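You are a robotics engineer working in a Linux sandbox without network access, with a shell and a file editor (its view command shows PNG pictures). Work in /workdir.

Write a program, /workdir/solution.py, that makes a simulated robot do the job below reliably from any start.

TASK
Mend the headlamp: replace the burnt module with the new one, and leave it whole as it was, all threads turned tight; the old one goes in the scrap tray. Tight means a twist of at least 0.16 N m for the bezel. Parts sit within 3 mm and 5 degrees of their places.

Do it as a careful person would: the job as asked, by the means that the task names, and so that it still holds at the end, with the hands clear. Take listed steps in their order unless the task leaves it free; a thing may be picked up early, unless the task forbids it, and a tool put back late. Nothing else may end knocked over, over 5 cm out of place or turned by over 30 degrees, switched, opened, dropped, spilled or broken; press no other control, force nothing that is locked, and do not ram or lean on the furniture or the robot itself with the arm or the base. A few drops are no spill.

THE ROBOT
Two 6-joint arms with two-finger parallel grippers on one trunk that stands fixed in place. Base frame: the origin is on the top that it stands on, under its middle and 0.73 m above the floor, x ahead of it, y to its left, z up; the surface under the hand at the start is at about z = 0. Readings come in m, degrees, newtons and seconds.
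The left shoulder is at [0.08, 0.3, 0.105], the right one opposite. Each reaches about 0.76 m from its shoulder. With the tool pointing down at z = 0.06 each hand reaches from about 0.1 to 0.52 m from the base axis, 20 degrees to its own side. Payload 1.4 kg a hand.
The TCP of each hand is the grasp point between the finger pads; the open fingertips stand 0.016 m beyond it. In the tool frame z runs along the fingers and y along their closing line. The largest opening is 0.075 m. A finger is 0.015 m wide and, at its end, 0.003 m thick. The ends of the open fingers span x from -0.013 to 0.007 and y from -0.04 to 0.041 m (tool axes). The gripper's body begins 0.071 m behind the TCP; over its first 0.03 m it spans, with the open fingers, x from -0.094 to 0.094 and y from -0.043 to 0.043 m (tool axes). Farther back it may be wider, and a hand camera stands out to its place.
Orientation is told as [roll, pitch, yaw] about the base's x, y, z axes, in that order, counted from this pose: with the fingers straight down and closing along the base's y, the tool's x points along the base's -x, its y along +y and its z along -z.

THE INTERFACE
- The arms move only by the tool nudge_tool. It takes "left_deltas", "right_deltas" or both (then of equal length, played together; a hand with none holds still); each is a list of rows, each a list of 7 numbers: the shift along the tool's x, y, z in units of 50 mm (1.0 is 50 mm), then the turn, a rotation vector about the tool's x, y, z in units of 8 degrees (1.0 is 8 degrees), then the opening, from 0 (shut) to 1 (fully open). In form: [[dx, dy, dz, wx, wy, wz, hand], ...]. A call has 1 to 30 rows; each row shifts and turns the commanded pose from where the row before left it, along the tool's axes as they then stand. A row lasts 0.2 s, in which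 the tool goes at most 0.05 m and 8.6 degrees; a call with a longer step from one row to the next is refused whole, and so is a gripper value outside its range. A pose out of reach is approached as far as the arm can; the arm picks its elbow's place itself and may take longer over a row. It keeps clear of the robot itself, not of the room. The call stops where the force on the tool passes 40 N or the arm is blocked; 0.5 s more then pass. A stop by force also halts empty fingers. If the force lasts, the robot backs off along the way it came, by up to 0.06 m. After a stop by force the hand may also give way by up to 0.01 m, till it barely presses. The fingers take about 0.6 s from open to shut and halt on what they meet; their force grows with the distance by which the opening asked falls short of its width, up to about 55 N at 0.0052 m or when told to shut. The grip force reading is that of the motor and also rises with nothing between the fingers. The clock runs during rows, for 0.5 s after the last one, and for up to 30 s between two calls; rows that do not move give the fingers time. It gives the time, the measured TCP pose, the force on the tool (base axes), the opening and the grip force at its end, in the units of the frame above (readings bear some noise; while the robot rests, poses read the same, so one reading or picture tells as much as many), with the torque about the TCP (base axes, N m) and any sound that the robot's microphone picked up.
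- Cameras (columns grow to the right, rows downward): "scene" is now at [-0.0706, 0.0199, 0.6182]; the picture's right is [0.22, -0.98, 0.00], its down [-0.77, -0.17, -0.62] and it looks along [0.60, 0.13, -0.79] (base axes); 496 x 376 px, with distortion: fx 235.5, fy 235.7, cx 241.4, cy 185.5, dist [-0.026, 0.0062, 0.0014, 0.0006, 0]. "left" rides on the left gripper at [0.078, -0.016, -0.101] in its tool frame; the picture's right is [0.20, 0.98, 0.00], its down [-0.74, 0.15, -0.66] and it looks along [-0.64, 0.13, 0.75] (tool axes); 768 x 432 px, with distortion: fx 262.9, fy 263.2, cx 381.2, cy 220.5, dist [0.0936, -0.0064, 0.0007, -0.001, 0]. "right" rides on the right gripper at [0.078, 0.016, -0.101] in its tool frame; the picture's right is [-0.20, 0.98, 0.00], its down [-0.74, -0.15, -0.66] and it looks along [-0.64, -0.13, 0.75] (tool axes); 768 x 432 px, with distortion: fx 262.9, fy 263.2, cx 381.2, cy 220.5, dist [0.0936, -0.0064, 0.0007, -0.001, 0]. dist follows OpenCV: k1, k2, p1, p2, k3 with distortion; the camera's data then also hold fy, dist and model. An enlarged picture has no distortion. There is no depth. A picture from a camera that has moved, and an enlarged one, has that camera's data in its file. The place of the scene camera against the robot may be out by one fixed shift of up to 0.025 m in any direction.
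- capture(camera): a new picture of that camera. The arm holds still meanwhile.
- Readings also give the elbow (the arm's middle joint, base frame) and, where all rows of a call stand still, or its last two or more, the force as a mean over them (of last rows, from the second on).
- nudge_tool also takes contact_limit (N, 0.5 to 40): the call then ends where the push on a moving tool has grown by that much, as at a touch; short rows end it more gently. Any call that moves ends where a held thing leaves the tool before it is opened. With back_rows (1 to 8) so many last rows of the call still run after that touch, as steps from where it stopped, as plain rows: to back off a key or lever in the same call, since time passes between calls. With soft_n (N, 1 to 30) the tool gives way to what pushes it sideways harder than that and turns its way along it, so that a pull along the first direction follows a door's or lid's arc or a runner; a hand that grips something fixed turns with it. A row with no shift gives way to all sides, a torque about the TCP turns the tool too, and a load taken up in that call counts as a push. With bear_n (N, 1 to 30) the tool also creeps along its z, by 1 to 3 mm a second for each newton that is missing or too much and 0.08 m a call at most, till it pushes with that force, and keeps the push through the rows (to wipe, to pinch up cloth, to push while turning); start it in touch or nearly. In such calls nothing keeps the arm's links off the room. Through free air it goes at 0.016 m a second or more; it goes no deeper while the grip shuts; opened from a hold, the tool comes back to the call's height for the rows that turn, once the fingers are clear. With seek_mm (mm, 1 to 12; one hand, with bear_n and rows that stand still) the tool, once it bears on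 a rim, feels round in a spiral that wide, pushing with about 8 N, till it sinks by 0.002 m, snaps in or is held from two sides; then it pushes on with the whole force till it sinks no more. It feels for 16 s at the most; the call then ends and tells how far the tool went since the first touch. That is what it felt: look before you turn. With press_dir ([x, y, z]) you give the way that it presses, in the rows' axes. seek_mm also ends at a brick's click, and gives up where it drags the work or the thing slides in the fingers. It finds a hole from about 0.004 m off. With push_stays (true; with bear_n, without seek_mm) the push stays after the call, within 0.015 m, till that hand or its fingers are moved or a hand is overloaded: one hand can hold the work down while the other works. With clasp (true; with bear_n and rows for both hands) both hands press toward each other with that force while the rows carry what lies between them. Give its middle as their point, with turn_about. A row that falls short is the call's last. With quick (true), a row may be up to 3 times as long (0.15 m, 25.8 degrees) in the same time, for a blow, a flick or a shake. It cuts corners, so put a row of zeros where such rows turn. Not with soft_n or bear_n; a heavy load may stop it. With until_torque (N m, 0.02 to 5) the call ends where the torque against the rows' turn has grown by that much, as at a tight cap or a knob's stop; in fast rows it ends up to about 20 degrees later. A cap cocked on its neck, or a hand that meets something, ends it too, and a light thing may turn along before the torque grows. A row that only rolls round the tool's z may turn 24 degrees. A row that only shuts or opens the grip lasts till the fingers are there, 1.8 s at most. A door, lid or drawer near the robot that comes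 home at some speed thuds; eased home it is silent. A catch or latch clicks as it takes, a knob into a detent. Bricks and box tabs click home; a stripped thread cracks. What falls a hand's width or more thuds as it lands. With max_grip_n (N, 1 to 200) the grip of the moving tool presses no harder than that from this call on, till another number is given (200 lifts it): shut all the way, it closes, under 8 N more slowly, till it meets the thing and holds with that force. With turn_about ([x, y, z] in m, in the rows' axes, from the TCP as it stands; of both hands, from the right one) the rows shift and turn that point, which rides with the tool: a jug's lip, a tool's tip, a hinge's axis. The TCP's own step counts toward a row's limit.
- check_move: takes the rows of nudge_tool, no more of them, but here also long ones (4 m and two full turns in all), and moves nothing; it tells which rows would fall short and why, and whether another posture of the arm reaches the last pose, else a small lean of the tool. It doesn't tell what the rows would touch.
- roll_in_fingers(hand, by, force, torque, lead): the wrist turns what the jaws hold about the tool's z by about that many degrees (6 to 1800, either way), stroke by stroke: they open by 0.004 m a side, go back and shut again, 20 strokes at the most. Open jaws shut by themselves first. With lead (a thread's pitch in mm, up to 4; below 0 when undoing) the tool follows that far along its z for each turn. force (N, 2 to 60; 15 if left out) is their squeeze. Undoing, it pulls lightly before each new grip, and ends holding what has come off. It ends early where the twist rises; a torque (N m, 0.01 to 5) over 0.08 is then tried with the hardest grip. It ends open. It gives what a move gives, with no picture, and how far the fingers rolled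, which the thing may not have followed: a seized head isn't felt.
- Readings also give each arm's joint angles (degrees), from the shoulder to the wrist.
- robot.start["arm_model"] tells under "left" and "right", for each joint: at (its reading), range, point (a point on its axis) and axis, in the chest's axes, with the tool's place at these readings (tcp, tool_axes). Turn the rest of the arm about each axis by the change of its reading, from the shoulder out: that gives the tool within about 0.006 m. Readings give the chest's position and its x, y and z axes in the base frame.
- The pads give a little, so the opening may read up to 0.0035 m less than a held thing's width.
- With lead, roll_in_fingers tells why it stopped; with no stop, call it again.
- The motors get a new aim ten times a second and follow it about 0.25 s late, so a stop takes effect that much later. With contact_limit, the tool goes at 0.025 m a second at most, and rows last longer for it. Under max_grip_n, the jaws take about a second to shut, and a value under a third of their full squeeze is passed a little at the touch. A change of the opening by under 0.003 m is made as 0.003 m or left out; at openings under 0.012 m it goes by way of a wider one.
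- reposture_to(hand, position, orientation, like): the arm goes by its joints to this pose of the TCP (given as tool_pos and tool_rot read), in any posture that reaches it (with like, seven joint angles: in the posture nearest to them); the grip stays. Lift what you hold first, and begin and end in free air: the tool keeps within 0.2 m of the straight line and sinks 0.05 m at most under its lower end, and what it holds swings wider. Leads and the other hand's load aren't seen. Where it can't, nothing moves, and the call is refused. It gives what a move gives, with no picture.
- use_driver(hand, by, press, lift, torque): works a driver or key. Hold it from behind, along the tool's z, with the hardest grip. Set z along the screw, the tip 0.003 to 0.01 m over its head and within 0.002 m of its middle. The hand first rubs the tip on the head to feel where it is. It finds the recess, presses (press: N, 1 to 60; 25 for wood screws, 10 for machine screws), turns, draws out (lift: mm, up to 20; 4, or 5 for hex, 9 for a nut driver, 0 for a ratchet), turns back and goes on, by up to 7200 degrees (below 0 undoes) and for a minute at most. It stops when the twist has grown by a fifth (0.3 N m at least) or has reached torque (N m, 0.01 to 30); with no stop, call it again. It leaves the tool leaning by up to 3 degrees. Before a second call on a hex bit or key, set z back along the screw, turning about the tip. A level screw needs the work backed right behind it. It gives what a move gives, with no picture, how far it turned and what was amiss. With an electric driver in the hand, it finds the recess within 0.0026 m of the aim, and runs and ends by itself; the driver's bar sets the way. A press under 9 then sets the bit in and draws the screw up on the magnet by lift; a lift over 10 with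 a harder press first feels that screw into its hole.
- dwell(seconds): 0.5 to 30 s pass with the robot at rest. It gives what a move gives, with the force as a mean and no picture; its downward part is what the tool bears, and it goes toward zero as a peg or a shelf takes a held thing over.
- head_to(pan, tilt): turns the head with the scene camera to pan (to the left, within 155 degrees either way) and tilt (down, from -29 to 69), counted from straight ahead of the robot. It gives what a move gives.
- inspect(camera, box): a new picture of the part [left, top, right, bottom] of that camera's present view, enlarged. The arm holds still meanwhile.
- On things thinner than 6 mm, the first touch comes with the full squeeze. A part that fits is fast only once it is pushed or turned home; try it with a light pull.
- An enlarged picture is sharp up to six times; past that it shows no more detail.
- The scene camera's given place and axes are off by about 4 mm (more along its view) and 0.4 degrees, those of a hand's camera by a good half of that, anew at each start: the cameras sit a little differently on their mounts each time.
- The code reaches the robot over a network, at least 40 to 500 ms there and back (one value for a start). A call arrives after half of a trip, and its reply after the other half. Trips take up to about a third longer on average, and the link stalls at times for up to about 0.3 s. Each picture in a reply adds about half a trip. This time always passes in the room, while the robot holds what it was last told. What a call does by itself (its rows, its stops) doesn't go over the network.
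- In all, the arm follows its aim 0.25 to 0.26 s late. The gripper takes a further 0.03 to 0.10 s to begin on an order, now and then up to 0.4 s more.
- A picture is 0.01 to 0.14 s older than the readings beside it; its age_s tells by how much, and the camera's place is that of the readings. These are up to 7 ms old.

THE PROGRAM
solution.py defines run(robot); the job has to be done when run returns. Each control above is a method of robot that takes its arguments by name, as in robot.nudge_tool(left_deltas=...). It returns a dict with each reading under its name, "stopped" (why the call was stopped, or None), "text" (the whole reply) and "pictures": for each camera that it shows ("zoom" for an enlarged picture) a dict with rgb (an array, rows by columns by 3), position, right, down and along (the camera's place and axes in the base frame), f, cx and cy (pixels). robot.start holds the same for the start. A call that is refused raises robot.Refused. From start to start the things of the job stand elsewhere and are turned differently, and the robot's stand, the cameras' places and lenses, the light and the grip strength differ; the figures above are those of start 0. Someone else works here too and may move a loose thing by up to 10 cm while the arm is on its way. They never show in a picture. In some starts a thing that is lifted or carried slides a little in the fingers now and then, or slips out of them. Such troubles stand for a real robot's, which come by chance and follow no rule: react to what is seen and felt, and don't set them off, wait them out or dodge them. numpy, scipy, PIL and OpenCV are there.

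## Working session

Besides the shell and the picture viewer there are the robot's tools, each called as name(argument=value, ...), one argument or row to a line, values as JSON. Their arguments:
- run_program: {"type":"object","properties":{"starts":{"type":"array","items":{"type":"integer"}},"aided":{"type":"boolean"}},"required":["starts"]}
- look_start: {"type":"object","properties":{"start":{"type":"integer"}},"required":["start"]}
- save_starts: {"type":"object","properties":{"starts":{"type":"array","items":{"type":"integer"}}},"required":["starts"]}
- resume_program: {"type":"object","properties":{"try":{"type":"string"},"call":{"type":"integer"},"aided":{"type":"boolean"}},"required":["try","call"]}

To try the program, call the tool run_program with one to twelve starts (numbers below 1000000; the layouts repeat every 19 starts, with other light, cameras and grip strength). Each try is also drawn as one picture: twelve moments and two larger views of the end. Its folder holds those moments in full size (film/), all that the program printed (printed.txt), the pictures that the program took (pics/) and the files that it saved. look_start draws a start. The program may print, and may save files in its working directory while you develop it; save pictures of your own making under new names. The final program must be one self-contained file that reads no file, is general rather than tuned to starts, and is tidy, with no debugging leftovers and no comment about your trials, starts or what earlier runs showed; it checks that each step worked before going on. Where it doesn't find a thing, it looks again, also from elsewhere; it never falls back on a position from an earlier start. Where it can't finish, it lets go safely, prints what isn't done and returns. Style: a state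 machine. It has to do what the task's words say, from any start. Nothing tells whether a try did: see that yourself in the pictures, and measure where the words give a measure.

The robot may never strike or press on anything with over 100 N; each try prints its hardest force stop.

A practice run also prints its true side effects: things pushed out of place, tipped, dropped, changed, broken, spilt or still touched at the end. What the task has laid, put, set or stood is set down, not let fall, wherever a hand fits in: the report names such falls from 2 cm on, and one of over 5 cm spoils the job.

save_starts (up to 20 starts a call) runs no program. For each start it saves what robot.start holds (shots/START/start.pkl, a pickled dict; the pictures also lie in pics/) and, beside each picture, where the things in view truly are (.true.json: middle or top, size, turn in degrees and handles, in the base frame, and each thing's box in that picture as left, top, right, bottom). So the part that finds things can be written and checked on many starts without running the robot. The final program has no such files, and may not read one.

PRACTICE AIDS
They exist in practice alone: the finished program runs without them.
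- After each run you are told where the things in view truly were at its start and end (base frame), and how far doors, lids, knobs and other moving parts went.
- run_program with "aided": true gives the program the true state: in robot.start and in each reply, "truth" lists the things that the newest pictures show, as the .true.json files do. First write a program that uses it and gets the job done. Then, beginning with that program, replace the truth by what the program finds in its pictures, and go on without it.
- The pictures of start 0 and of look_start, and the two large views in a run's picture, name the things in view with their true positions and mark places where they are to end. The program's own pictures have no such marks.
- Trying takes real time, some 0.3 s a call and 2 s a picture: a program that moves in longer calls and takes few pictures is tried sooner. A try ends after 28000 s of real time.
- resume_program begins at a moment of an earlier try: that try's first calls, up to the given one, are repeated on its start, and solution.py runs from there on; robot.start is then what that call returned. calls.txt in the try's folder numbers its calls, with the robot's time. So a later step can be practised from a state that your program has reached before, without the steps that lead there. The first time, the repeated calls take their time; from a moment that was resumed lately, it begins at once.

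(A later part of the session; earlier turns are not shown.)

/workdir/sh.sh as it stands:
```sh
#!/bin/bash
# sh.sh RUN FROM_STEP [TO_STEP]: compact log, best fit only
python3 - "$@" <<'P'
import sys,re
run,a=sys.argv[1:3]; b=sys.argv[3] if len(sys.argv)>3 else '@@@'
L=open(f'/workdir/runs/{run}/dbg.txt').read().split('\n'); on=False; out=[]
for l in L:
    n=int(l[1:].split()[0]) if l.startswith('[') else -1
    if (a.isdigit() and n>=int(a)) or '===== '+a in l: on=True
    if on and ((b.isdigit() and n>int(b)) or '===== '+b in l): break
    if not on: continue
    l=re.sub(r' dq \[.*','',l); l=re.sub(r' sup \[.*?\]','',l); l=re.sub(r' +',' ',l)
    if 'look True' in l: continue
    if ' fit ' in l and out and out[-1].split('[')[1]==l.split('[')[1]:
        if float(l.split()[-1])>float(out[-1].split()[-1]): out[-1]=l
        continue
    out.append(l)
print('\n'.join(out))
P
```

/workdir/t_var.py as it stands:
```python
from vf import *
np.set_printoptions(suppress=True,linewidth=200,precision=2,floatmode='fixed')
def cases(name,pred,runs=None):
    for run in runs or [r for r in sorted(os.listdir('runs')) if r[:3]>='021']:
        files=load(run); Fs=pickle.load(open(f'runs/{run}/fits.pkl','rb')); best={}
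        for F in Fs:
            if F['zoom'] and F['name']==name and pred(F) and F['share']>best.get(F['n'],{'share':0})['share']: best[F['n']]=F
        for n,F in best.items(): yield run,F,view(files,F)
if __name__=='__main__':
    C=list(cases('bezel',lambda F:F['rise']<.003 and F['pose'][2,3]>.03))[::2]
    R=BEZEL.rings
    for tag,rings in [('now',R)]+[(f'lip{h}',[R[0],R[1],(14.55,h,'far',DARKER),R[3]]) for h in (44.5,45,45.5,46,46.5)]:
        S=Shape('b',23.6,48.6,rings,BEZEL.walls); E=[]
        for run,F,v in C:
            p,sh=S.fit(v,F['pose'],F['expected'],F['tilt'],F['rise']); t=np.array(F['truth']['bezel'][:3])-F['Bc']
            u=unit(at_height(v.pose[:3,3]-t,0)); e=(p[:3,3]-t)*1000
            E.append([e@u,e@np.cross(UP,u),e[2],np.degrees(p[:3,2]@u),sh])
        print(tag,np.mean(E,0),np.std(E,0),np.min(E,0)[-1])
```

```bash
cd /workdir && python3 t_slip.py 032 2>&1 | tail -40; cat t_slip.py; ./sh.sh 032_start227 FIT_NEW | head -90
```

```text
032_start218 ['214:RECOVER move2 reflec dz26 t0 z99', '237:RECOVER move2 reflec dz25 t0 z100', '260:RECOVER move2 reflec dz26 t0 z100', '286:RECOVER move2 reflec dz25 t1 z99'] []
032_start222 ['196:FIT_OPTICS move1 reflec dz-4 t1 z71'] []
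032_start224 ['240:FIT_OPTICS move2 reflec dz-4 t1 z67'] []
032_start225 ['229:SCRAP_OLD move2 burnt  dz3 t4 z71'] []
032_start226 ['214:FIT_NEW move1 new mo dz-4 t0 z72', '246:RECOVER move2 reflec dz26 t0 z101', '250:RECOVER move1 reflec dz-16 t13 z10', '268:FIT_OPTICS move1 reflec dz-64 t0 z12'] ['283:bezel moved 30']
import re,os,sys,numpy as np
# truth-based slide/slip events while a part is held
def nums(s): return np.array([float(x) for x in re.findall(r'-?\d+\.?\d*',s)])
for run in sorted(os.listdir('runs')):
    if run[:3] not in sys.argv[1:] or not os.path.exists(f'runs/{run}/dbg.txt'): continue
    T={};held=None;o=[];part=None;step=None;last=None;k=0;moved=[]
    for l in open(f'runs/{run}/dbg.txt'):
        if not l.startswith('['): continue
        n=int(l[1:].split()[0])
        if '=====' in l: step=l.split()[-1]
        m=re.search(r'PLAN (.*) (left|right)',l)
        if m: part=m[1].replace(' and lens','')
        m=re.search(r'TRUTH (.*?) \[(.*?)\] tilt (\d+)',l)
        if m:
            p=nums(m[2])
            if m[1] in T and not held and np.linalg.norm(p-T[m[1]][0])>15 and m[1] not in ('burnt module',): moved.append(f"{n}:{m[1]} moved {np.linalg.norm(p-T[m[1]][0]):.0f}")
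            T[m[1]]=(p,int(m[3]),n)
        m=re.search(r'\] (move|shake|close|open) (\w) foot \[(.*?)\]',l)
        if not m: 
            if ' fit ' in l: last=None
            continue
        if m[1]=='close' and step not in('UNSCREW','TIGHTEN'): held=m[2];last=0;k=0;tl=0
        elif m[1]=='open': held=None
        elif held==m[2] and part in T and T[part][2]>=n:
            k+=1; d=(T[part][0]-nums(m[3]))[2]
            if abs(d-(last or 0))>3.5 or T[part][1]>tl+3: o.append(f"{n}:{step} move{k} {part[:6]} dz{d:.0f} t{T[part][1]} z{T[part][0][2]:.0f}")
            last=d; tl=max(tl,T[part][1])
    if o or moved: print(run,o[:4],moved[:4])
[169 250s] ===== FIT_NEW
[169 250s] PLAN new module left lean 10 0
[170 253s] move l foot [391.3 2.7 65.5] tilt 0.5 spin 0 err [-2.1 -1.5 2.2] F [-3.5, 3.5, -2.3] tw -0.01 w 0.0398
[171 254s] open l foot [391.7 2.9 65.9] tilt 0.6 spin 0 err [-1.7 -1.3 2.6] F [0.6, -0.1, -0.4] tw 0.01 w 0.0518 0.1
[173 254s] fit new module [395.1 4.6 11.7] tilt [-0.0 -0.0] share 0.99
[174 256s] move l foot [394.3 3.6 68.0] tilt 0.5 spin 0 err [-0.7 -0.9 3.7] F [-3.9, 2.5, -1.1] tw 0.0 w 0.0518
[175 258s] move l foot [393.9 3.9 10.6] tilt 0.2 spin 0 err [-1.0 -0.8 -1.4] F [3.1, -2.9, 0.8] tw 0.04 w 0.0518
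[176 261s] shake l foot [393.8 3.6 12.8] tilt 0.1 spin 0 err [-1.1 -1.1 0.8] F [-0.2, 0.1, -0.8] tw -0.01 w 0.0518
[178 261s] fit new module [395.0 4.8 12.3] tilt [-0.1 0.0] share 0.99
[179 264s] TRUTH new module [393.0 4.0 12.0] tilt 0 yaw 124.0
[179 264s] close l foot [393.6 4.8 12.5] tilt 0.3 spin 0 err [-1.3 0.1 0.7] F [1.5, -2.0, 1.1] tw 0.02 w 0.0227 14.8
[180 267s] TRUTH new module [380.0 -1.0 12.0] tilt 0 yaw 124.0
[180 267s] NOTE stopped in row 8 (left hand): the held thing left the tool; the commanded pose is now the measured one ['stopped in row 8 (left hand): the held thing left the tool; the commanded pose is now the measured one']
[180 267s] !!!! TROUBLE the left arm stopped (stopped in row 8 (left hand): the held thing left the tool; the commanded pose is now the measured one)
[180 267s] ===== RECOVER
[181 268s] open l foot [394.6 3.6 74.7] tilt 0.7 spin 0 err [-0.4 -0.4 -0.1] F [-0.1, -0.9, 0.7] tw 0.0 w 0.04 0.2
[181 268s] ===== FIT_NEW
[181 268s] PLAN new module left lean 10 0
[182 269s] move l foot [393.0 5.0 62.0] tilt 0.2 spin 0 err [-2.0 0.9 -1.2] F [1.9, -0.7, 1.4] tw -0.01 w 0.04
[183 270s] open l foot [393.3 5.5 61.7] tilt 0.3 spin 0 err [-1.6 1.4 -1.5] F [-0.9, 0.3, 1.2] tw 0.02 w 0.0521 0.0
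[185 270s] fit new module [381.7 -1.7 11.6] tilt [-0.0 -0.0] share 0.98
[186 271s] move l foot [379.1 0.1 56.1] tilt 1.1 spin 0 err [-2.1 1.4 -6.1] F [4.1, -3.7, 1.2] tw 0.01 w 0.0521
[187 273s] move l foot [380.0 0.4 9.0] tilt 0.3 spin 0 err [-1.4 1.9 -3.0] F [0.1, -1.5, 0.4] tw 0.01 w 0.0521
[188 276s] shake l foot [380.7 -0.2 9.0] tilt 0.5 spin 0 err [-0.8 1.2 -3.0] F [-1.5, 1.2, -0.5] tw 0.03 w 0.0521
[190 276s] fit new module [381.4 -1.2 12.3] tilt [-0.1 0.0] share 0.98
[191 279s] shake l foot [382.0 -0.3 12.2] tilt 0.3 spin 0 err [0.6 0.9 0.2] F [-0.6, -0.7, 0.7] tw -0.01 w 0.0521
[193 279s] fit new module [381.8 -1.0 12.2] tilt [-0.1 0.0] share 0.99
[194 283s] TRUTH new module [381.0 0.0 12.0] tilt 0 yaw 124.0
[194 283s] close l foot [381.4 -0.4 12.2] tilt 0.4 spin 0 err [0.1 0.9 0.3] F [-1.2, 0.6, 0.4] tw -0.02 w 0.0227 15.4
[195 285s] TRUTH new module [396.0 28.0 8.0] tilt 90 yaw 150.0
[195 285s] NOTE stopped in row 8 (left hand): the held thing left the tool; the commanded pose is now the measured one ['stopped in row 8 (left hand): the held thing left the tool; the commanded pose is now the measured one']
[195 285s] !!!! TROUBLE the left arm stopped (stopped in row 8 (left hand): the held thing left the tool; the commanded pose is now the measured one)
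[195 285s] ===== RECOVER
[196 286s] open l foot [382.2 -1.4 74.1] tilt 0.3 spin 0 err [-0.8 -0.3 -0.2] F [-0.6, -0.1, -0.1] tw 0.01 w 0.04 0.0
[196 286s] ===== FIT_NEW
[196 286s] PLAN new module left lean 10 0
[197 288s] move l foot [381.9 -2.4 63.5] tilt 0.1 spin 0 err [-1.1 -1.4 0.3] F [-0.7, 0.7, 1.1] tw -0.03 w 0.04
[198 288s] open l foot [382.1 -1.4 60.6] tilt 0.2 spin 0 err [-0.9 -0.4 -2.6] F [1.4, -0.3, 1.3] tw 0.0 w 0.0521 0.1
[199 288s] nospot new module
[200 288s] nospot new module
[200 288s] nospot new module
[200 288s] nospot new module
[200 288s] nospot new module
[200 288s] find new module 200 None
[201 290s] move l foot [381.0 -2.0 60.6] tilt 0.2 spin 0 err [-0.6 -0.4 -2.7] F [3.5, -2.7, 1.2] tw 0.05 w 0.0521
[202 294s] move l foot [308.3 385.3 148.7] tilt 0.6 spin 0 err [-1.8 2.2 -1.3] F [-2.3, -0.5, -1.7] tw -0.06 w 0.0521
[203 294s] nospot new module
[203 294s] nospot new module
[203 294s] nospot new module
[203 294s] nospot new module
[203 294s] find new module 203 None
[204 297s] move l foot [270.3 127.3 168.8] tilt 0.3 spin 0 err [-0.7 -0.2 -1.2] F [-2.8, 2.4, -1.9] tw 0.08 w 0.0521
[205 297s] nospot new module
[205 297s] nospot new module
[205 297s] nospot new module
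[205 297s] nospot new module
[205 297s] find new module 205 None
[206 300s] move l foot [270.9 126.0 169.0] tilt 0.2 spin 60 err [-0.1 -1.5 -1.0] F [1.6, -1.3, 0.4] tw 0.01 w 0.0521
[207 300s] nospot new module
[207 300s] nospot new module
[207 300s] nospot new module
[207 300s] nospot new module
[207 300s] find new module 207 None
[208 305s] move l foot [270.2 127.0 169.8] tilt 0.2 spin -60 err [-0.8 -0.4 -0.2] F [-1.1, -0.4, -1.4] tw -0.02 w 0.0521
[209 305s] nospot new module
[209 305s] nospot new module
[209 305s] nospot new module
[209 305s] nospot new module
[209 305s] find new module 209 None
[210 308s] move l foot [309.8 383.8 149.2] tilt 0.5 spin 0 err [-0.3 0.6 -0.8] F [-2.4, -1.5, -2.1] tw 0.07 w 0.0521
[211 311s] move r foot [ 234.1 -106.5 165.9] tilt 0.5 spin 0 err [-2.3 -0.1 -4.1] F [-1.6, -2.6, -2.2] tw 0.04 w 0.075
[212 311s] nospot new module
[212 311s] nospot new module
[212 311s] nospot new module
[212 311s] nospot new module
[212 311s] find new module 212 None
[213 314s] move r foot [ 235.1 -106.3 166.8] tilt 0.1 spin 60 err [-1.3 0.1 -3.2] F [2.5, 2.5, 1.5] tw 0.01 w 0.075
[214 314s] nospot new module
[214 314s] nospot new module
[214 314s] nospot new module
[214 314s] nospot new module
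[214 314s] find new module 214 None
[215 319s] move r foot [ 236.1 -105.6 165.8] tilt 0.2 spin -60 err [-0.3 0.8 -4.2] F [1.1, 1.6, -0.4] tw -0.03 w 0.075
[216 319s] nospot new module
[216 319s] nospot new module
[216 319s] nospot new module
[216 319s] nospot new module
[216 319s] find new module 216 None
[216 319s] !!!! TROUBLE the new module is nowhere to be seen
[216 319s] ===== RECOVER
```

```bash
cd /workdir && for s in 207 221 224 225 226; do echo "--- $s"; grep -n -B6 -A3 "NOTE stopped" runs/032_start$s/dbg.txt | grep -v "look True\| fit \|nospot" | sed -e 's/; the commanded.*//' -e 's/  */ /g' | cut -c1-190; done; ls runs/032_start227; cat runs/032_start227/printed.txt | head -20
```

```text
--- 207
380-[216 304s] TRUTH reflector [394.0 81.0 12.0] tilt 0 yaw -71.0
381-[216 304s] TRUTH lens [395.0 81.0 29.0] tilt 0 yaw -71.0
382-[216 304s] close l foot [395.4 79.3 12.6] tilt 0.2 spin 0 err [0.1 0.1 1.1] F [-1.2, 0.5, -0.7] tw 0.01 w 0.0344 11.4
383-[217 308s] TRUTH reflector [386.0 75.0 12.0] tilt 0 yaw -75.0
384-[217 308s] TRUTH lens [385.0 74.0 29.0] tilt 0 yaw -76.0
385:[217 308s] NOTE stopped in row 8 (left hand): the held thing left the tool
386-[217 308s] !!!! TROUBLE the left arm stopped (stopped in row 8 (left hand): the held thing left the tool
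387-[217 308s] ===== RECOVER
388-[218 308s] open l foot [395.7 78.5 77.1] tilt 0.2 spin 0 err [-0.0 -0.0 -0.3] F [-0.6, -1.2, -0.2] tw 0.0 w 0.0511 0.1
--- 221
419-[226 314s] TRUTH reflector [240.0 162.0 12.0] tilt 0 yaw -74.0
420-[226 314s] TRUTH lens [240.0 162.0 29.0] tilt 0 yaw -71.0
421-[226 314s] close l foot [239.9 162.0 12.6] tilt 0.4 spin 0 err [-0.1 0.4 0.9] F [-0.2, -0.1, 0.3] tw -0.02 w 0.0342 16.9
422-[227 317s] TRUTH reflector [241.0 162.0 12.0] tilt 0 yaw -92.0
423-[227 317s] TRUTH lens [241.0 162.0 29.0] tilt 0 yaw -80.0
424:[227 317s] NOTE stopped in row 8 (left hand): the held thing left the tool
425-[227 317s] !!!! TROUBLE the left arm stopped (stopped in row 8 (left hand): the held thing left the tool
426-[227 317s] ===== RECOVER
427-[228 318s] open l foot [240.1 162.7 70.0] tilt 0.2 spin 0 err [ 0.2 0.2 -0.1] F [-0.3, 0.8, 0.9] tw -0.02 w 0.051 0.0
--- 224
387-[215 317s] TRUTH reflector [396.0 81.0 12.0] tilt 0 yaw -72.0
388-[215 317s] TRUTH lens [396.0 81.0 29.0] tilt 0 yaw -71.0
389-[215 317s] close l foot [397.6 78.8 11.9] tilt 0.3 spin 0 err [ 1.1 -0.5 0.3] F [0.0, 0.4, -0.7] tw -0.01 w 0.0342 10.1
390-[216 320s] TRUTH reflector [395.0 81.0 12.0] tilt 0 yaw -84.0
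391-[216 320s] TRUTH lens [395.0 81.0 29.0] tilt 0 yaw -67.0
392:[216 320s] NOTE stopped in row 8 (left hand): the held thing left the tool
393-[216 320s] !!!! TROUBLE the left arm stopped (stopped in row 8 (left hand): the held thing left the tool
394-[216 320s] ===== RECOVER
395-[217 321s] open l foot [397.5 79.3 70.3] tilt 0.6 spin 0 err [-0.3 -0.4 -0.1] F [0.0, 0.2, -0.1] tw 0.01 w 0.0508 0.0
--- 225
285-[157 264s] TRUTH burnt module [ 318.0 -101.0 43.0] tilt 16 yaw -89.0
286:[157 264s] NOTE stopped in row 1 (left hand): the held thing left the tool
287-[157 264s] !!!! TROUBLE the left arm stopped (stopped in row 1 (left hand): the held thing left the tool
288-[157 264s] ===== RECOVER
289-[158 265s] TRUTH burnt module [ 319.0 -100.0 43.0] tilt 0 yaw -86.0
290:[158 265s] NOTE stopped in row 2 (left hand): the held thing left the tool
291-[158 265s] !!!! TROUBLE the left arm stopped (stopped in row 2 (left hand): the held thing left the tool
292-[158 265s] ===== RECOVER
293-[158 265s] ===== SCRAP_OLD
--- 226
299-[173 270s] TRUTH burnt module [321.0 0.0 43.0] tilt 0 yaw -88.0
300-[173 270s] close l foot [320.0 1.4 42.0] tilt 0.3 spin 0 err [-0.0 1.4 -1.3] F [-0.7, -0.1, 0.0] tw 0.03 w 0.0228 12.8
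301-[174 272s] TRUTH burnt module [320.0 0.0 43.0] tilt 0 yaw -104.0
302:[174 272s] NOTE stopped in row 4 (left hand): the held thing left the tool
303-[174 272s] !!!! TROUBLE the left arm stopped (stopped in row 4 (left hand): the held thing left the tool
304-[174 272s] ===== RECOVER
305-[175 273s] open l foot [320.9 -1.2 75.4] tilt 0.4 spin 0 err [0.1 0.1 0.1] F [-0.7, 0.0, 0.3] tw 0.01 w 0.04 0.0
calls.txt
dbg.txt
film
film.png
fits.pkl
pics
printed.txt
shakes.pkl
solution.py
state_0_SURVEY.pkl
state_119_PARK_OPTICS.pkl
state_144_SCRAP_OLD.pkl
state_169_FIT_NEW.pkl
state_180_RECOVER.pkl
state_181_FIT_NEW.pkl
state_195_RECOVER.pkl
state_196_FIT_NEW.pkl
state_216_FIT_NEW.pkl
state_216_RECOVER.pkl
state_22_UNSCREW.pkl
state_236_FIT_NEW.pkl
state_236_RECOVER.pkl
state_256_RECOVER.pkl
state_88_PARK_BEZEL.pkl
Trying to put in the new module: the left arm stopped (stopped in row 8 (left hand): the held thing left the tool; the commanded pose is now the measured one).
Trying to put in the new module: the left arm stopped (stopped in row 8 (left hand): the held thing left the tool; the commanded pose is now the measured one).
Trying to put in the new module: the new module is nowhere to be seen.
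Trying to put in the new module: the new module is nowhere to be seen.
Trying to put in the new module: the new module is nowhere to be seen.
Not done: put in the new module; put back the reflector and lens; put back the bezel; screw the bezel tight; draw the hands clear.
```

```bash
cd /workdir && ./sh.sh 032_start218 FIT_OPTICS 240 | cut -c1-170
```

```text
[199 294s] ===== FIT_OPTICS
[199 294s] PLAN reflector and lens right lean 0 0
[200 296s] move r foot [ 347.7 -180.3 67.3] tilt 0.1 spin 0 err [0.7 1.0 0.2] F [-2.9, -0.8, -1.0] tw 0.05 w 0.0409
[201 297s] open r foot [ 348.1 -180.4 67.3] tilt 0.2 spin 0 err [1.1 0.9 0.2] F [-1.6, -0.7, -0.3] tw -0.02 w 0.064 0.0
[203 297s] fit reflector and lens [ 346.8 -181.4 11.3] tilt [0.0 0.1] share 0.87
[204 299s] move r foot [ 347.7 -180.4 69.0] tilt 0.1 spin 0 err [0.9 0.9 0.1] F [-1.8, -0.3, -1.6] tw 0.05 w 0.064
[205 301s] move r foot [ 346.8 -180.6 13.4] tilt 0.1 spin 0 err [0.1 0.7 1.4] F [0.0, 1.4, 1.6] tw -0.01 w 0.064
[206 304s] shake r foot [ 346.5 -180.6 12.3] tilt 0.3 spin 0 err [-0.1 0.8 0.3] F [0.4, 1.0, -0.4] tw 0.02 w 0.064
[208 304s] fit reflector and lens [ 346.7 -181.2 11.6] tilt [-0.1 0.1] share 0.89
[209 307s] close r foot [ 346.4 -181.0 12.1] tilt 0.4 spin 0 err [-0.2 0.9 0.3] F [1.0, -0.1, -0.3] tw 0.03 w 0.0339 14.1
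[210 309s] TRUTH reflector [ 346.0 -182.0 73.0] tilt 0 yaw -111.0
[210 309s] TRUTH lens [ 346.0 -182.0 90.0] tilt 0 yaw -109.0
[210 309s] move r foot [ 346.0 -180.7 74.2] tilt 0.2 spin 0 err [-0.3 0.2 0.0] F [0.0, -0.4, -0.6] tw 0.03 w 0.0339
[212 309s] fit reflector and lens [ 347.1 -181.3 73.5] tilt [-0.3 0.1] share 0.88
[213 309s] TRUTH lens [ 347.0 -182.0 90.0] tilt 0 yaw -109.0
[213 309s] nospot reflector's foot
[213 309s] !!!! TROUBLE the reflector is not seen under the lens
[213 309s] ===== RECOVER
[214 312s] TRUTH reflector [ 346.0 -182.0 99.0] tilt 0 yaw -111.0
[214 312s] TRUTH lens [ 346.0 -182.0 116.0] tilt 0 yaw -109.0
[214 312s] move r foot [ 347.3 -181.8 73.5] tilt 0.2 spin 0 err [ 0.0 -0.3 -0.7] F [-2.0, -0.4, -2.4] tw 0.03 w 0.0339
[215 313s] TRUTH reflector [ 343.0 -258.0 100.0] tilt 0 yaw -126.0
[215 313s] TRUTH lens [ 344.0 -258.0 117.0] tilt 0 yaw -124.0
[215 313s] move r foot [ 345.5 -258.4 74.4] tilt 0.2 spin 0 err [-0.7 1.6 0.2] F [1.1, 0.3, 0.8] tw 0.02 w 0.0339
[216 315s] TRUTH reflector [ 344.0 -258.0 43.0] tilt 0 yaw -126.0
[216 315s] TRUTH lens [ 345.0 -258.0 60.0] tilt 0 yaw -124.0
[216 315s] move r foot [ 345.8 -258.3 17.0] tilt 0.1 spin 0 err [-0.1 1.8 0.0] F [0.8, -0.3, 1.0] tw -0.03 w 0.0339
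[217 316s] TRUTH reflector [ 343.0 -258.0 42.0] tilt 0 yaw -126.0
[217 316s] TRUTH lens [ 344.0 -258.0 59.0] tilt 0 yaw -124.0
[217 316s] close r foot [ 344.8 -258.4 40.9] tilt 0.3 spin 0 err [-1.1 1.6 -1.0] F [0.5, 1.2, 1.1] tw -0.03 w 0.0339 6.9
[218 319s] TRUTH reflector [ 344.0 -258.0 12.0] tilt 0 yaw -126.0
[218 319s] TRUTH lens [ 344.0 -258.0 29.0] tilt 0 yaw -124.0
[218 319s] move r foot [ 345.5 -258.8 10.5] tilt 0.1 spin 0 err [-0.5 1.3 2.9] F [1.2, 0.7, 2.5] tw 0.01 w 0.0339
[219 320s] open r foot [ 345.1 -258.3 10.9] tilt 0.1 spin 0 err [-0.9 1.8 3.3] F [-0.2, 0.7, 0.4] tw -0.01 w 0.0511 0.1
[220 322s] move r foot [ 344.2 -258.5 66.8] tilt 0.1 spin 0 err [-0.9 -0.2 0.1] F [-0.3, 0.5, -0.8] tw -0.01 w 0.0511
[222 322s] fit reflector and lens [ 345.5 -258.5 10.9] tilt [-0.1 0.0] share 0.85
[222 322s] ===== FIT_OPTICS
[222 322s] PLAN reflector and lens right lean 0 0
[223 324s] move r foot [ 344.7 -258.2 68.3] tilt 0.2 spin 0 err [-0.7 0.1 1.1] F [2.6, -0.2, 0.7] tw -0.03 w 0.0511
[224 325s] open r foot [ 344.4 -258.4 68.0] tilt 0.2 spin 0 err [-1.0 -0.1 0.8] F [1.5, 0.1, 0.1] tw 0.02 w 0.063 0.0
[226 325s] fit reflector and lens [ 345.6 -258.4 11.0] tilt [-0.1 0.1] share 0.83
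[227 327s] move r foot [ 343.4 -259.1 68.0] tilt 0.2 spin 0 err [-2.0 -0.9 0.1] F [-1.4, 1.3, -1.1] tw -0.05 w 0.063
[228 329s] move r foot [ 343.9 -258.8 11.5] tilt 0.2 spin 0 err [-1.5 -0.6 -0.5] F [0.2, 1.4, 1.0] tw 0.0 w 0.063
[229 332s] shake r foot [ 344.4 -258.0 11.1] tilt 0.1 spin 0 err [-1.0 0.2 -0.9] F [0.5, 0.4, 0.1] tw 0.01 w 0.063
[231 332s] fit reflector and lens [ 345.0 -258.2 11.8] tilt [-0.0 0.0] share 0.93
[232 335s] TRUTH reflector [ 344.0 -259.0 12.0] tilt 0 yaw -126.0
[232 335s] TRUTH lens [ 344.0 -259.0 29.0] tilt 0 yaw -124.0
[232 335s] close r foot [ 343.8 -258.7 11.7] tilt 0.2 spin 0 err [-1.3 -0.1 -0.6] F [0.7, -0.9, 0.8] tw 0.02 w 0.0336 15.3
[233 337s] TRUTH reflector [ 344.0 -259.0 74.0] tilt 0 yaw -126.0
[233 337s] TRUTH lens [ 344.0 -259.0 92.0] tilt 0 yaw -124.0
[233 337s] move r foot [ 343.4 -259.2 74.5] tilt 0.2 spin 0 err [-0.4 -0.6 0.3] F [0.3, 0.5, -0.8] tw 0.0 w 0.0336
[235 337s] fit reflector and lens [ 344.4 -258.5 75.2] tilt [0.2 0.1] share 0.93
[236 337s] TRUTH reflector [ 344.0 -259.0 75.0] tilt 0 yaw -126.0
[236 337s] nospot reflector's foot
[236 337s] !!!! TROUBLE the reflector is not seen under the lens
[236 337s] ===== RECOVER
[237 339s] TRUTH reflector [ 343.0 -258.0 100.0] tilt 0 yaw -126.0
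[237 339s] TRUTH lens [ 343.0 -258.0 117.0] tilt 0 yaw -124.0
[237 339s] move r foot [ 344.0 -258.8 74.9] tilt 0.2 spin 0 err [-0.3 -0.4 0.7] F [-0.4, 0.5, -1.4] tw -0.01 w 0.0336
[238 341s] TRUTH reflector [ 345.0 -182.0 100.0] tilt 0 yaw -112.0
[238 341s] TRUTH lens [ 345.0 -182.0 117.0] tilt 0 yaw -109.0
[238 341s] move r foot [ 346.1 -180.6 74.8] tilt 0.3 spin 0 err [-0.0 -0.9 0.7] F [-1.1, -1.2, 0.7] tw -0.01 w 0.0336
[239 342s] TRUTH reflector [ 345.0 -182.0 43.0] tilt 0 yaw -112.0
[239 342s] TRUTH lens [ 345.0 -182.0 60.0] tilt 0 yaw -109.0
[239 342s] move r foot [ 346.2 -180.3 16.9] tilt 0.3 spin 0 err [ 0.0 -0.5 -0.1] F [-0.8, 0.3, 1.0] tw 0.01 w 0.0336
[240 344s] TRUTH reflector [ 344.0 -182.0 41.0] tilt 0 yaw -112.0
[240 344s] TRUTH lens [ 345.0 -182.0 58.0] tilt 0 yaw -109.0
[240 344s] close r foot [ 345.1 -180.5 41.4] tilt 0.2 spin 0 err [-0.8 -0.5 -1.5] F [-1.5, 0.0, -0.4] tw 0.0 w 0.0339 6.6
```

```bash
cd /workdir && ./sh.sh 032_start225 SCRAP_OLD FIT_NEW | sed -e 's/; the commanded.*//' | cut -c1-150 | head -100
```

```text
[140 236s] ===== SCRAP_OLD
[140 236s] PLAN burnt module left lean 18 0
[141 240s] move r foot [ 302.9 -384.3 150.5] tilt 0.4 spin 0 err [-2.3 -1.9 0.5] F [-2.3, 1.6, -2.6] tw -0.02 w 0.0513
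[142 244s] move l foot [319.9 -98.4 65.2] tilt 0.2 spin 0 err [-1.1 0.5 1.9] F [-3.0, 5.3, -2.0] tw -0.03 w 0.0751
[143 246s] open l foot [320.5 -99.5 65.0] tilt 0.3 spin 0 err [-0.5 -0.6 1.7] F [-1.1, 3.3, -1.1] tw -0.04 w 0.0519 0.2
[145 246s] fit burnt module [312.5 -92.0 45.2] tilt [-0.0 0.0] share 0.67
[146 248s] move l foot [311.7 -90.2 57.7] tilt 0.9 spin 0 err [-0.5 1.5 -5.7] F [2.6, -3.8, 0.7] tw -0.01 w 0.0519
[147 249s] move l foot [312.4 -90.2 41.9] tilt 0.5 spin 0 err [ 0.0 1.6 -3.3] F [1.5, -3.1, 2.9] tw 0.03 w 0.0519
[148 252s] shake l foot [311.9 -90.1 42.4] tilt 0.5 spin 0 err [-0.5 1.7 -2.7] F [1.6, -1.4, -0.1] tw 0.01 w 0.0519
[150 252s] fit burnt module [315.9 -95.6 48.2] tilt [ 0.1 -0.2] share 0.66
[151 255s] shake l foot [316.0 -96.2 51.3] tilt 0.3 spin 0 err [ 0.1 -0.5 3.1] F [0.1, -0.7, 0.6] tw -0.01 w 0.0519
[153 255s] fit burnt module [314.9 -96.6 48.4] tilt [ 0.1 -0.2] share 0.62
[154 259s] shake l foot [315.2 -96.8 46.6] tilt 0.2 spin 0 err [ 0.3 -0.3 -1.8] F [0.2, 0.0, -0.7] tw -0.03 w 0.0519
[156 259s] fit burnt module [315.6 -97.6 47.6] tilt [ 0.6 -0.0] share 0.62
[157 264s] TRUTH burnt module [ 318.0 -101.0 43.0] tilt 16 yaw -89.0
[157 264s] NOTE stopped in row 1 (left hand): the held thing left the tool
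[157 264s] !!!! TROUBLE the left arm stopped (stopped in row 1 (left hand): the held thing left the tool
[157 264s] ===== RECOVER
[158 265s] TRUTH burnt module [ 319.0 -100.0 43.0] tilt 0 yaw -86.0
[158 265s] NOTE stopped in row 2 (left hand): the held thing left the tool
[158 265s] !!!! TROUBLE the left arm stopped (stopped in row 2 (left hand): the held thing left the tool
[158 265s] ===== RECOVER
[158 265s] ===== SCRAP_OLD
[158 265s] PLAN burnt module left lean 18 0
[159 267s] move l foot [315.5 -97.0 68.7] tilt 0.1 spin 0 err [-0.2 0.7 0.8] F [-3.5, 5.4, -2.5] tw -0.03 w 0.0
[160 268s] open l foot [315.4 -97.5 68.7] tilt 0.1 spin 0 err [-0.2 0.2 0.7] F [-2.2, 3.0, -1.1] tw -0.03 w 0.0522 0.0
[162 268s] fit burnt module [315.5 -95.7 48.7] tilt [ 0.4 -0.3] share 0.60
[163 270s] move l foot [317.4 -94.9 67.5] tilt 0.2 spin 0 err [ 2.0 0.7 -1.3] F [0.6, -0.2, -0.2] tw 0.03 w 0.0522
[164 272s] move l foot [317.0 -94.6 46.7] tilt 0.3 spin 0 err [ 1.6 1.0 -1.9] F [3.7, -4.9, 1.4] tw 0.0 w 0.0522
[165 274s] shake l foot [315.5 -94.4 43.9] tilt 0.5 spin 0 err [ 0.2 1.2 -4.7] F [2.4, -2.4, 1.3] tw 0.04 w 0.0522
[167 274s] fit burnt module [315.7 -95.4 47.6] tilt [-0.1 -0.6] share 0.66
[168 278s] shake l foot [315.5 -94.9 45.7] tilt 0.4 spin 0 err [-0.2 0.3 -1.9] F [1.3, -1.6, 0.9] tw 0.03 w 0.0522
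[170 278s] fit burnt module [315.1 -94.8 47.7] tilt [ 0.0 -0.5] share 0.64
[171 282s] shake l foot [314.4 -94.6 47.1] tilt 0.1 spin 0 err [-0.7 0.2 -0.6] F [1.1, -1.6, 0.2] tw 0.0 w 0.0522
[173 282s] fit burnt module [315.1 -94.9 47.8] tilt [ 0.0 -0.7] share 0.64
[174 286s] TRUTH burnt module [ 320.0 -101.0 43.0] tilt 0 yaw -82.0
[175 288s] open l foot [315.0 -94.9 50.7] tilt 0.2 spin 0 err [-0.4 -0.2 3.0] F [-0.2, 0.9, -0.5] tw 0.01 w 0.0525 0.1
[175 288s] !!!! TROUBLE the fingers did not close on the burnt module
[175 288s] ===== RECOVER
[176 289s] move l foot [315.4 -96.4 69.4] tilt 0.4 spin 0 err [ 0.3 -1.4 1.3] F [-2.6, 4.8, -1.5] tw 0.01 w 0.0525
[176 289s] ===== SCRAP_OLD
[176 289s] PLAN burnt module left lean 18 0
[177 290s] move l foot [316.1 -95.8 72.2] tilt 0.4 spin 0 err [ 0.9 -0.7 4.1] F [-0.9, 0.3, 0.0] tw 0.01 w 0.0525
[178 291s] open l foot [316.1 -95.8 72.1] tilt 0.4 spin 0 err [ 0.9 -0.7 4.0] F [-0.8, 1.9, -0.2] tw 0.01 w 0.0525 0.1
[180 291s] fit burnt module [315.9 -97.4 48.5] tilt [0.2 0.1] share 0.50
[182 291s] fit burnt module [315.2 -95.0 49.7] tilt [ 2.0 -1.1] share 0.66
[183 294s] move l foot [314.9 -95.7 74.5] tilt 0.2 spin 0 err [-0.3 -0.6 2.3] F [-3.7, 5.6, -1.6] tw -0.01 w 0.0525
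[184 296s] move l foot [314.6 -94.7 48.7] tilt 0.2 spin 0 err [-0.5 0.2 -0.9] F [1.7, -3.6, 0.4] tw -0.03 w 0.0525
[185 299s] shake l foot [314.8 -94.9 49.5] tilt 0.1 spin 0 err [-0.4 0.0 -0.2] F [0.5, -1.8, 0.4] tw -0.01 w 0.0525
[187 299s] fit burnt module [314.6 -96.6 48.1] tilt [ 0.3 -0.4] share 0.62
[188 302s] shake l foot [315.0 -96.1 49.3] tilt 0.1 spin 0 err [0.4 0.5 1.2] F [-2.5, 2.6, -2.8] tw 0.0 w 0.0525
[190 302s] fit burnt module [314.8 -96.5 48.0] tilt [ 0.2 -0.3] share 0.63
[192 308s] open l foot [315.5 -96.5 51.1] tilt 0.1 spin 0 err [ 0.5 -0.1 3.2] F [-1.4, 1.8, -0.8] tw -0.01 w 0.0522 0.0
[192 308s] !!!! TROUBLE the fingers did not close on the burnt module
[192 308s] ===== RECOVER
[193 309s] move l foot [316.9 -95.1 69.8] tilt 0.1 spin 0 err [1.4 1.5 1.5] F [-3.8, 5.9, -2.3] tw 0.01 w 0.0522
[193 309s] ===== SCRAP_OLD
[193 309s] PLAN burnt module left lean 18 0
[194 311s] move l foot [315.7 -96.5 70.7] tilt 0.3 spin 0 err [0.8 0.1 2.4] F [-0.1, 0.8, -1.3] tw -0.05 w 0.0522
[195 312s] open l foot [315.7 -96.6 70.8] tilt 0.3 spin 0 err [0.8 0.0 2.5] F [0.8, -0.2, -0.5] tw 0.0 w 0.0522 0.1
[197 312s] fit burnt module [316.0 -96.0 48.8] tilt [ 0.4 -0.1] share 0.57
[199 312s] fit burnt module [317.4 -97.6 47.3] tilt [-0.4 -2.1] share 0.65
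[200 314s] move l foot [318.1 -97.1 74.0] tilt 0.4 spin 0 err [0.6 0.7 3.3] F [-2.3, 2.9, -1.4] tw -0.02 w 0.0522
[201 316s] move l foot [317.2 -97.8 46.7] tilt 0.1 spin 0 err [-0.3 -0.1 -0.6] F [2.9, -3.9, 2.2] tw 0.0 w 0.0522
[202 319s] shake l foot [317.9 -98.4 49.1] tilt 0.2 spin 0 err [ 0.5 -0.7 1.8] F [-0.2, -0.5, 0.0] tw 0.0 w 0.0522
[204 319s] fit burnt module [314.8 -97.5 47.6] tilt [ 0.5 -0.2] share 0.65
[205 322s] shake l foot [315.1 -97.6 49.5] tilt 0.2 spin 0 err [ 0.2 -0.0 1.9] F [-1.4, 3.2, -1.4] tw -0.03 w 0.0522
[207 322s] fit burnt module [315.9 -96.2 47.6] tilt [ 0.1 -0.6] share 0.62
[208 326s] shake l foot [315.2 -97.8 48.1] tilt 0.1 spin 0 err [ 0.3 -0.2 0.7] F [0.3, 0.3, -0.5] tw -0.01 w 0.0522
[210 326s] fit burnt module [315.8 -96.1 47.6] tilt [ 0.2 -0.3] share 0.64
[211 331s] TRUTH headlamp body [ 319.0 -101.0 12.0] tilt 0 yaw -90.0
[212 332s] open l foot [316.6 -96.7 51.0] tilt 0.3 spin 0 err [1.2 0.5 4.0] F [0.4, 0.7, 0.8] tw 0.01 w 0.0528 0.1
[212 332s] !!!! TROUBLE the fingers did not close on the burnt module
[212 332s] ===== RECOVER
[213 333s] move l foot [316.9 -95.3 69.7] tilt 0.2 spin 0 err [0.1 1.3 1.7] F [-2.9, 3.5, -2.5] tw 0.02 w 0.0528
[213 333s] ===== SCRAP_OLD
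[213 333s] PLAN burnt module left lean 18 0
[214 335s] move l foot [315.7 -96.2 71.0] tilt 0.2 spin 0 err [-0.1 -0.0 3.1] F [1.6, -0.8, -0.2] tw -0.03 w 0.0528
[215 336s] open l foot [315.5 -96.2 70.9] tilt 0.2 spin 0 err [-0.3 -0.0 3.0] F [0.8, -0.4, -1.0] tw -0.02 w 0.0528 0.1
[217 336s] fit burnt module [316.1 -96.5 48.9] tilt [ 0.4 -0.2] share 0.54
[219 336s] fit burnt module [ 320.4 -102.9 42.2] tilt [-0.5 0.8] share 0.94
[220 338s] move l foot [ 320.5 -102.2 75.1] tilt 0.4 spin 0 err [-0.1 0.8 3.9] F [-1.7, 3.5, -1.5] tw 0.02 w 0.0528
[221 340s] move l foot [ 319.7 -102.4 40.5] tilt 0.3 spin 0 err [-0.6 0.4 -1.7] F [1.4, -4.0, 0.6] tw -0.01 w 0.0528
[222 343s] shake l foot [ 319.7 -103.0 42.2] tilt 0.1 spin 0 err [-0.7 -0.1 0.0] F [1.4, -1.6, 0.0] tw 0.01 w 0.0528
[224 343s] fit burnt module [ 320.0 -102.7 42.2] tilt [-0.5 0.3] share 0.89
[225 346s] TRUTH burnt module [ 319.0 -101.0 43.0] tilt 0 yaw -82.0
[225 346s] close l foot [ 318.7 -102.7 42.2] tilt 0.2 spin 0 err [-1.3 0.3 -0.1] F [0.7, -0.4, 0.4] tw -0.03 w 0.0229 10.0
[226 348s] TRUTH burnt module [ 319.0 -100.0 75.0] tilt 0 yaw -82.0
[226 348s] TRUTH headlamp body [ 319.0 -100.0 12.0] tilt 0 yaw -90.0
[226 348s] move l foot [ 317.6 -101.7 73.3] tilt 0.0 spin 0 err [-1.1 1.0 -0.5] F [-2.3, 3.4, -1.7] tw -0.05 w 0.0229
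[228 348s] fit burnt module [ 319.4 -102.6 73.2] tilt [-3.9 0.9] share 0.86
[229 352s] TRUTH burnt module [414.0 85.0 71.0] tilt 4 yaw -55.0
[229 352s] move l foot [415.8 87.0 68.4] tilt 0.7 spin 0 err [-0.4 0.8 -5.3] F [-1.8, 0.6, -1.9] tw 0.0 w 0.0229
[230 352s] TRUTH burnt module [414.0 86.0 71.0] tilt 4 yaw -55.0
[230 352s] find_tray 230 [417.8 84.4 16.0]
[231 353s] TRUTH burnt module [415.0 85.0 32.0] tilt 4 yaw -56.0
[231 353s] move l foot [417.4 85.5 30.4] tilt 0.0 spin 0 err [-0.4 1.1 0.4] F [-0.5, -0.9, 0.8] tw 0.06 w 0.0229
[233 353s] fit burnt module [417.8 85.1 31.4] tilt [2.5 1.5] share 0.96
[234 355s] TRUTH burnt module [413.0 87.0 16.0] tilt 2 yaw -56.0
[234 355s] move l foot [415.2 86.5 16.2] tilt 1.2 spin 0 err [-2.0 2.1 -5.8] F [3.3, -1.3, 0.6] tw 0.01 w 0.0229
```

```bash
cd /workdir && cat vf.py; grep -n "^\[14[45] " runs/032_start225/dbg.txt | cut -c1-200; grep -n "^\[21[6-9] " runs/032_start225/dbg.txt | grep fit | cut -c1-200; python3 vf.py 032_start225 144 145 150 219
```

```text
"""python3 vf.py run n1 n2 ... : draws the fits of these calls"""
from t_cal import *
import sys,os,lamp
SH={s.name:s for s in vars(lamp).values() if isinstance(s,Shape)}
def load(run):
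    calls=[l.split() for l in open(f'/workdir/runs/{run}/calls.txt')]; ns=[int(c[0]) for c in calls if c[-1] in('capture','inspect')]
    fs=sorted((f for f in glob.glob(f'/workdir/runs/{run}/pics/*.png') if not os.path.basename(f).startswith('000')),key=lambda f:int(os.path.basename(f).split('_')[0]))
    return dict(zip(ns[len(ns)-len(fs):],fs))
def pic(f):
    p=json.load(open(f[:-4]+'.json')); p['rgb']=cv2.imread(f)[...,::-1]; return p
def view(files,F):
    v=View(pic(files[F['n']])); v.pose=F['cam']; v.hidden=np.resize(np.unpackbits(F["hidden"]),v.hidden.size).reshape(v.hidden.shape).copy(); return v
def draw(v,sh,pose,im=None):
    im=np.clip(v.rgb*(1-.25*v.hidden[...,None]),0,255).astype(np.uint8).copy() if im is None else im
    pts,ways,r=sh.outline(pose,v.pose[:3,3],8); px,n=v.normals(apply(pose,pts),ways@pose[:3,:3].T); f,cl=v.edges(px,n,3,r)
    for p,g,c,s in zip(px,f,cl,v.shows(px)):
        m=np.linalg.norm(p-g)
        if s: cv2.circle(im,tuple(np.round(p*16).astype(int)),16,(0,255,0) if c and m<1 else (255,255,0) if c else (255,0,0),-1,cv2.LINE_AA,4)
    return im
if __name__=='__main__':
    ims=[]
    for a in sys.argv[1:]:
        if '_' in a: run=a; files=load(run); Fs=pickle.load(open(f'runs/{run}/fits.pkl','rb')); continue
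        n=int(a); im=None
        for F in Fs:
            if F['name']!='stays' and F['n']==n: im=draw(view(files,F),SH[F['name']],F['pose'],im)
        ims.append(pic(files[n])['rgb'].copy() if im is None else im)
    mont(ims,'pics/m.png',2)
256:[144 246s]   look True jump [ 3.0  1.4 -1.6] dq [-0.4  1.1 -1.2 -4.4 -1.2 -2.9]
257:[145 246s]     fit burnt module [ 322.1 -104.8   41.4] tilt [ 0.2 -0.2] sup [0.63, 0.61, 0.61] share 0.52
258:[145 246s]     fit burnt module [312.5 -92.0  45.2] tilt [-0.0  0.0] sup [0.63, 0.61, 0.61] share 0.67
259:[145 246s]     fit burnt module [311.0 -91.4  42.3] tilt [ 0.1 -0.1] sup [0.63, 0.61, 0.61] share 0.53
260:[145 246s]     fit burnt module [314.5 -94.5  43.5] tilt [-0.1 -0.0] sup [0.63, 0.61, 0.61] share 0.53
261:[145 246s]     fit burnt module [312.7 -91.9  42.9] tilt [0.0 0.0] sup [0.63, 0.61, 0.61] share 0.53
415:[217 336s]     fit burnt module [316.1 -96.5  48.9] tilt [ 0.4 -0.2] sup [0.71, 0.64, 0.63] share 0.54
416:[217 336s]     fit burnt module [314.6 -97.1  49.5] tilt [ 0.1 -0.1] sup [0.71, 0.64, 0.63] share 0.51
417:[217 336s]     fit burnt module [314.8 -96.3  49.3] tilt [-0.3  0.3] sup [0.71, 0.64, 0.63] share 0.47
418:[217 336s]     fit burnt module [316.6 -97.2  48.9] tilt [-0.5 -0.1] sup [0.71, 0.64, 0.63] share 0.48
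419:[217 336s]     fit burnt module [315.3 -95.9  49.2] tilt [-0.1  0.0] sup [0.71, 0.64, 0.63] share 0.44
421:[219 336s]     fit burnt module [ 320.4 -102.9   42.2] tilt [-0.5  0.8] sup [0.72, 0.64, 0.63] share 0.94
422:[219 336s]     fit burnt module [311.9 -92.2  53.9] tilt [-0.2  2.8] sup [0.72, 0.64, 0.63] share 0.44
423:[219 336s]     fit burnt module [315.5 -96.7  48.9] tilt [1.9 0.4] sup [0.72, 0.64, 0.63] share 0.68
```

View /workdir/pics/m.png

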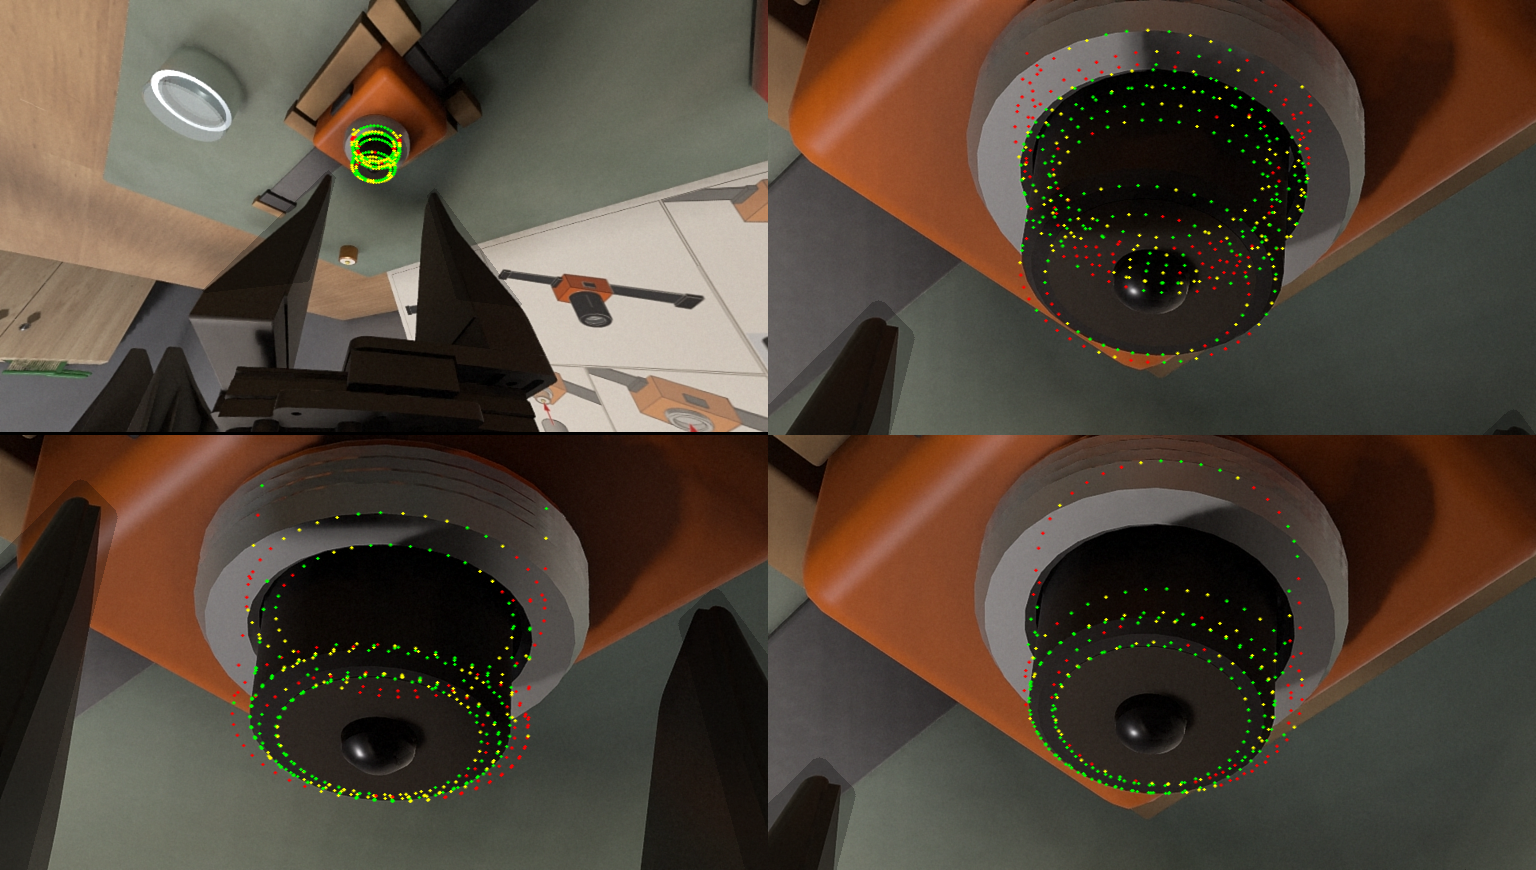

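```bash
cd /workdir && python3 vf.py 032_start218 211 212 213 235; cat t_pipe.py t_share.py; python3 t_share.py 032 | tail -30
```

```text
from t_var import *
def pairs(name,runs,pred=lambda F:True):
    """(run, zoom record, wide view, zoom view) of each measurement of the shape"""
    for run in runs:
        if not os.path.exists(f'runs/{run}/fits.pkl'): continue
        files=load(run); Fs=[F for F in pickle.load(open(f'runs/{run}/fits.pkl','rb')) if F['name']==name]; best={}; wide={F['n']:F for F in Fs if not F['zoom']}
        for Fz in Fs:
            if Fz['zoom'] and Fz['share']>best.get(Fz['n'],{'share':-1})['share']: best[Fz['n']]=Fz
        for n,Fz in best.items():
            Fz['run']=run; m=max((k for k in wide if k<n),default=None)
            if m and pred(Fz): yield run,Fz,view(files,wide[m]),view(files,Fz)
def RUNS(*p): return [r for r in sorted(os.listdir('runs')) if r[:3] in p]
def pipe(S,F,w,z,reach=.005):
    play=HELD if F['tilt']>.05 else STANDING; ex=F['expected']
    reach=max(reach,np.abs(F['pose'][:2,3]-ex[:2,3]).max()+.002)
    p,sh=S.refine(w,z,S.spot(w,ex,reach,play),ex,play)
    return (ex if p is None else p),sh
def truth_of(F,name): return np.array(F['truth'][name][:3])-F['Bc']
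def report(V,C,name,seat):
    G={}
    for run,F,w,z in C:
        for tag,S in V.items():
            t=truth_of(F,name); p,sh=pipe(S,F,w,z)
            u=unit(at_height(z.pose[:3,3]-t,0)); e=(p[:3,3]-t)*1000; d=np.linalg.norm(z.pose[:3,3]-t)
            key=('held' if F['tilt']>.05 else 'free')+('-seat' if abs(t[2]-seat)<.004 else '')+('-far' if d>.17 else '')
            G.setdefault((key,tag),[]).append([e@u,e@np.cross(UP,u),e[2],np.degrees(p[:3,2]@u),sh])
    for k,E in sorted(G.items()): print(k[1],k[0].ljust(14),len(E),np.mean(E,0),np.std(E,0),'min',np.min(E,0)[-1].round(2))
import pickle,os,sys,numpy as np
G={}
for run in sorted(os.listdir('runs')):
    if run[:3] not in sys.argv[1:] or not os.path.exists(f'runs/{run}/fits.pkl'): continue
    best={}
    for F in pickle.load(open(f'runs/{run}/fits.pkl','rb')):
        if F.get('zoom') and F['share']>best.get((F['n'],F['name']),{'share':-1})['share']: best[F['n'],F['name']]=F
    for F in best.values(): G.setdefault((F['name'],'held' if F['tilt']>.05 else 'free'),[]).append((round(float(F['share']),2),run[4:].replace('start',''),F['n']))
for k,v in sorted(G.items()):
    s=np.array([x[0] for x in v]); low={}
    for x in sorted(v):
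        if x[0]<.7: low.setdefault(x[1],[]).append(f'{x[2]}:{x[0]}')
    print(k,len(v),np.percentile(s,[5,25,50]).round(2),{r:(l if len(l)<5 else l[:3]+[len(l)]) for r,l in low.items()})
('bezel', 'free') 339 [0.78 0.86 0.92] {'207': ['289:0.62']}
('bezel', 'held') 74 [0.75 0.87 0.9 ] {}
('burnt module', 'free') 58 [0.57 0.66 0.93] {'218': ['147:0.29'], '225': ['180:0.5', '217:0.54', '197:0.57', 16]}
('burnt module', 'held') 28 [0.73 0.94 0.98] {'225': ['199:0.65', '182:0.66']}
('lens', 'free') 8 [0.97 0.99 0.99] {}
('lens', 'held') 8 [0.96 0.97 0.98] {}
('neck', 'free') 40 [0.89 0.93 0.96] {}
("neck's side", 'free') 25 [0.86 0.89 0.93] {}
('new module', 'free') 47 [0.93 0.98 0.99] {}
('new module', 'held') 40 [0.87 0.91 0.95] {}
('reflector', 'free') 8 [0.26 0.81 1.  ] {'226': ['280:0.26', '335:0.27']}
('reflector and lens', 'free') 103 [0.71 0.82 0.88] {'207': ['227:0.64', '233:0.67', '230:0.69'], '225': ['124:0.68']}
('reflector and lens', 'held') 75 [0.75 0.85 0.92] {'226': ['270:0.58', '324:0.62']}
("reflector's foot", 'free') 34 [0.89 0.97 1.  ] {}
```

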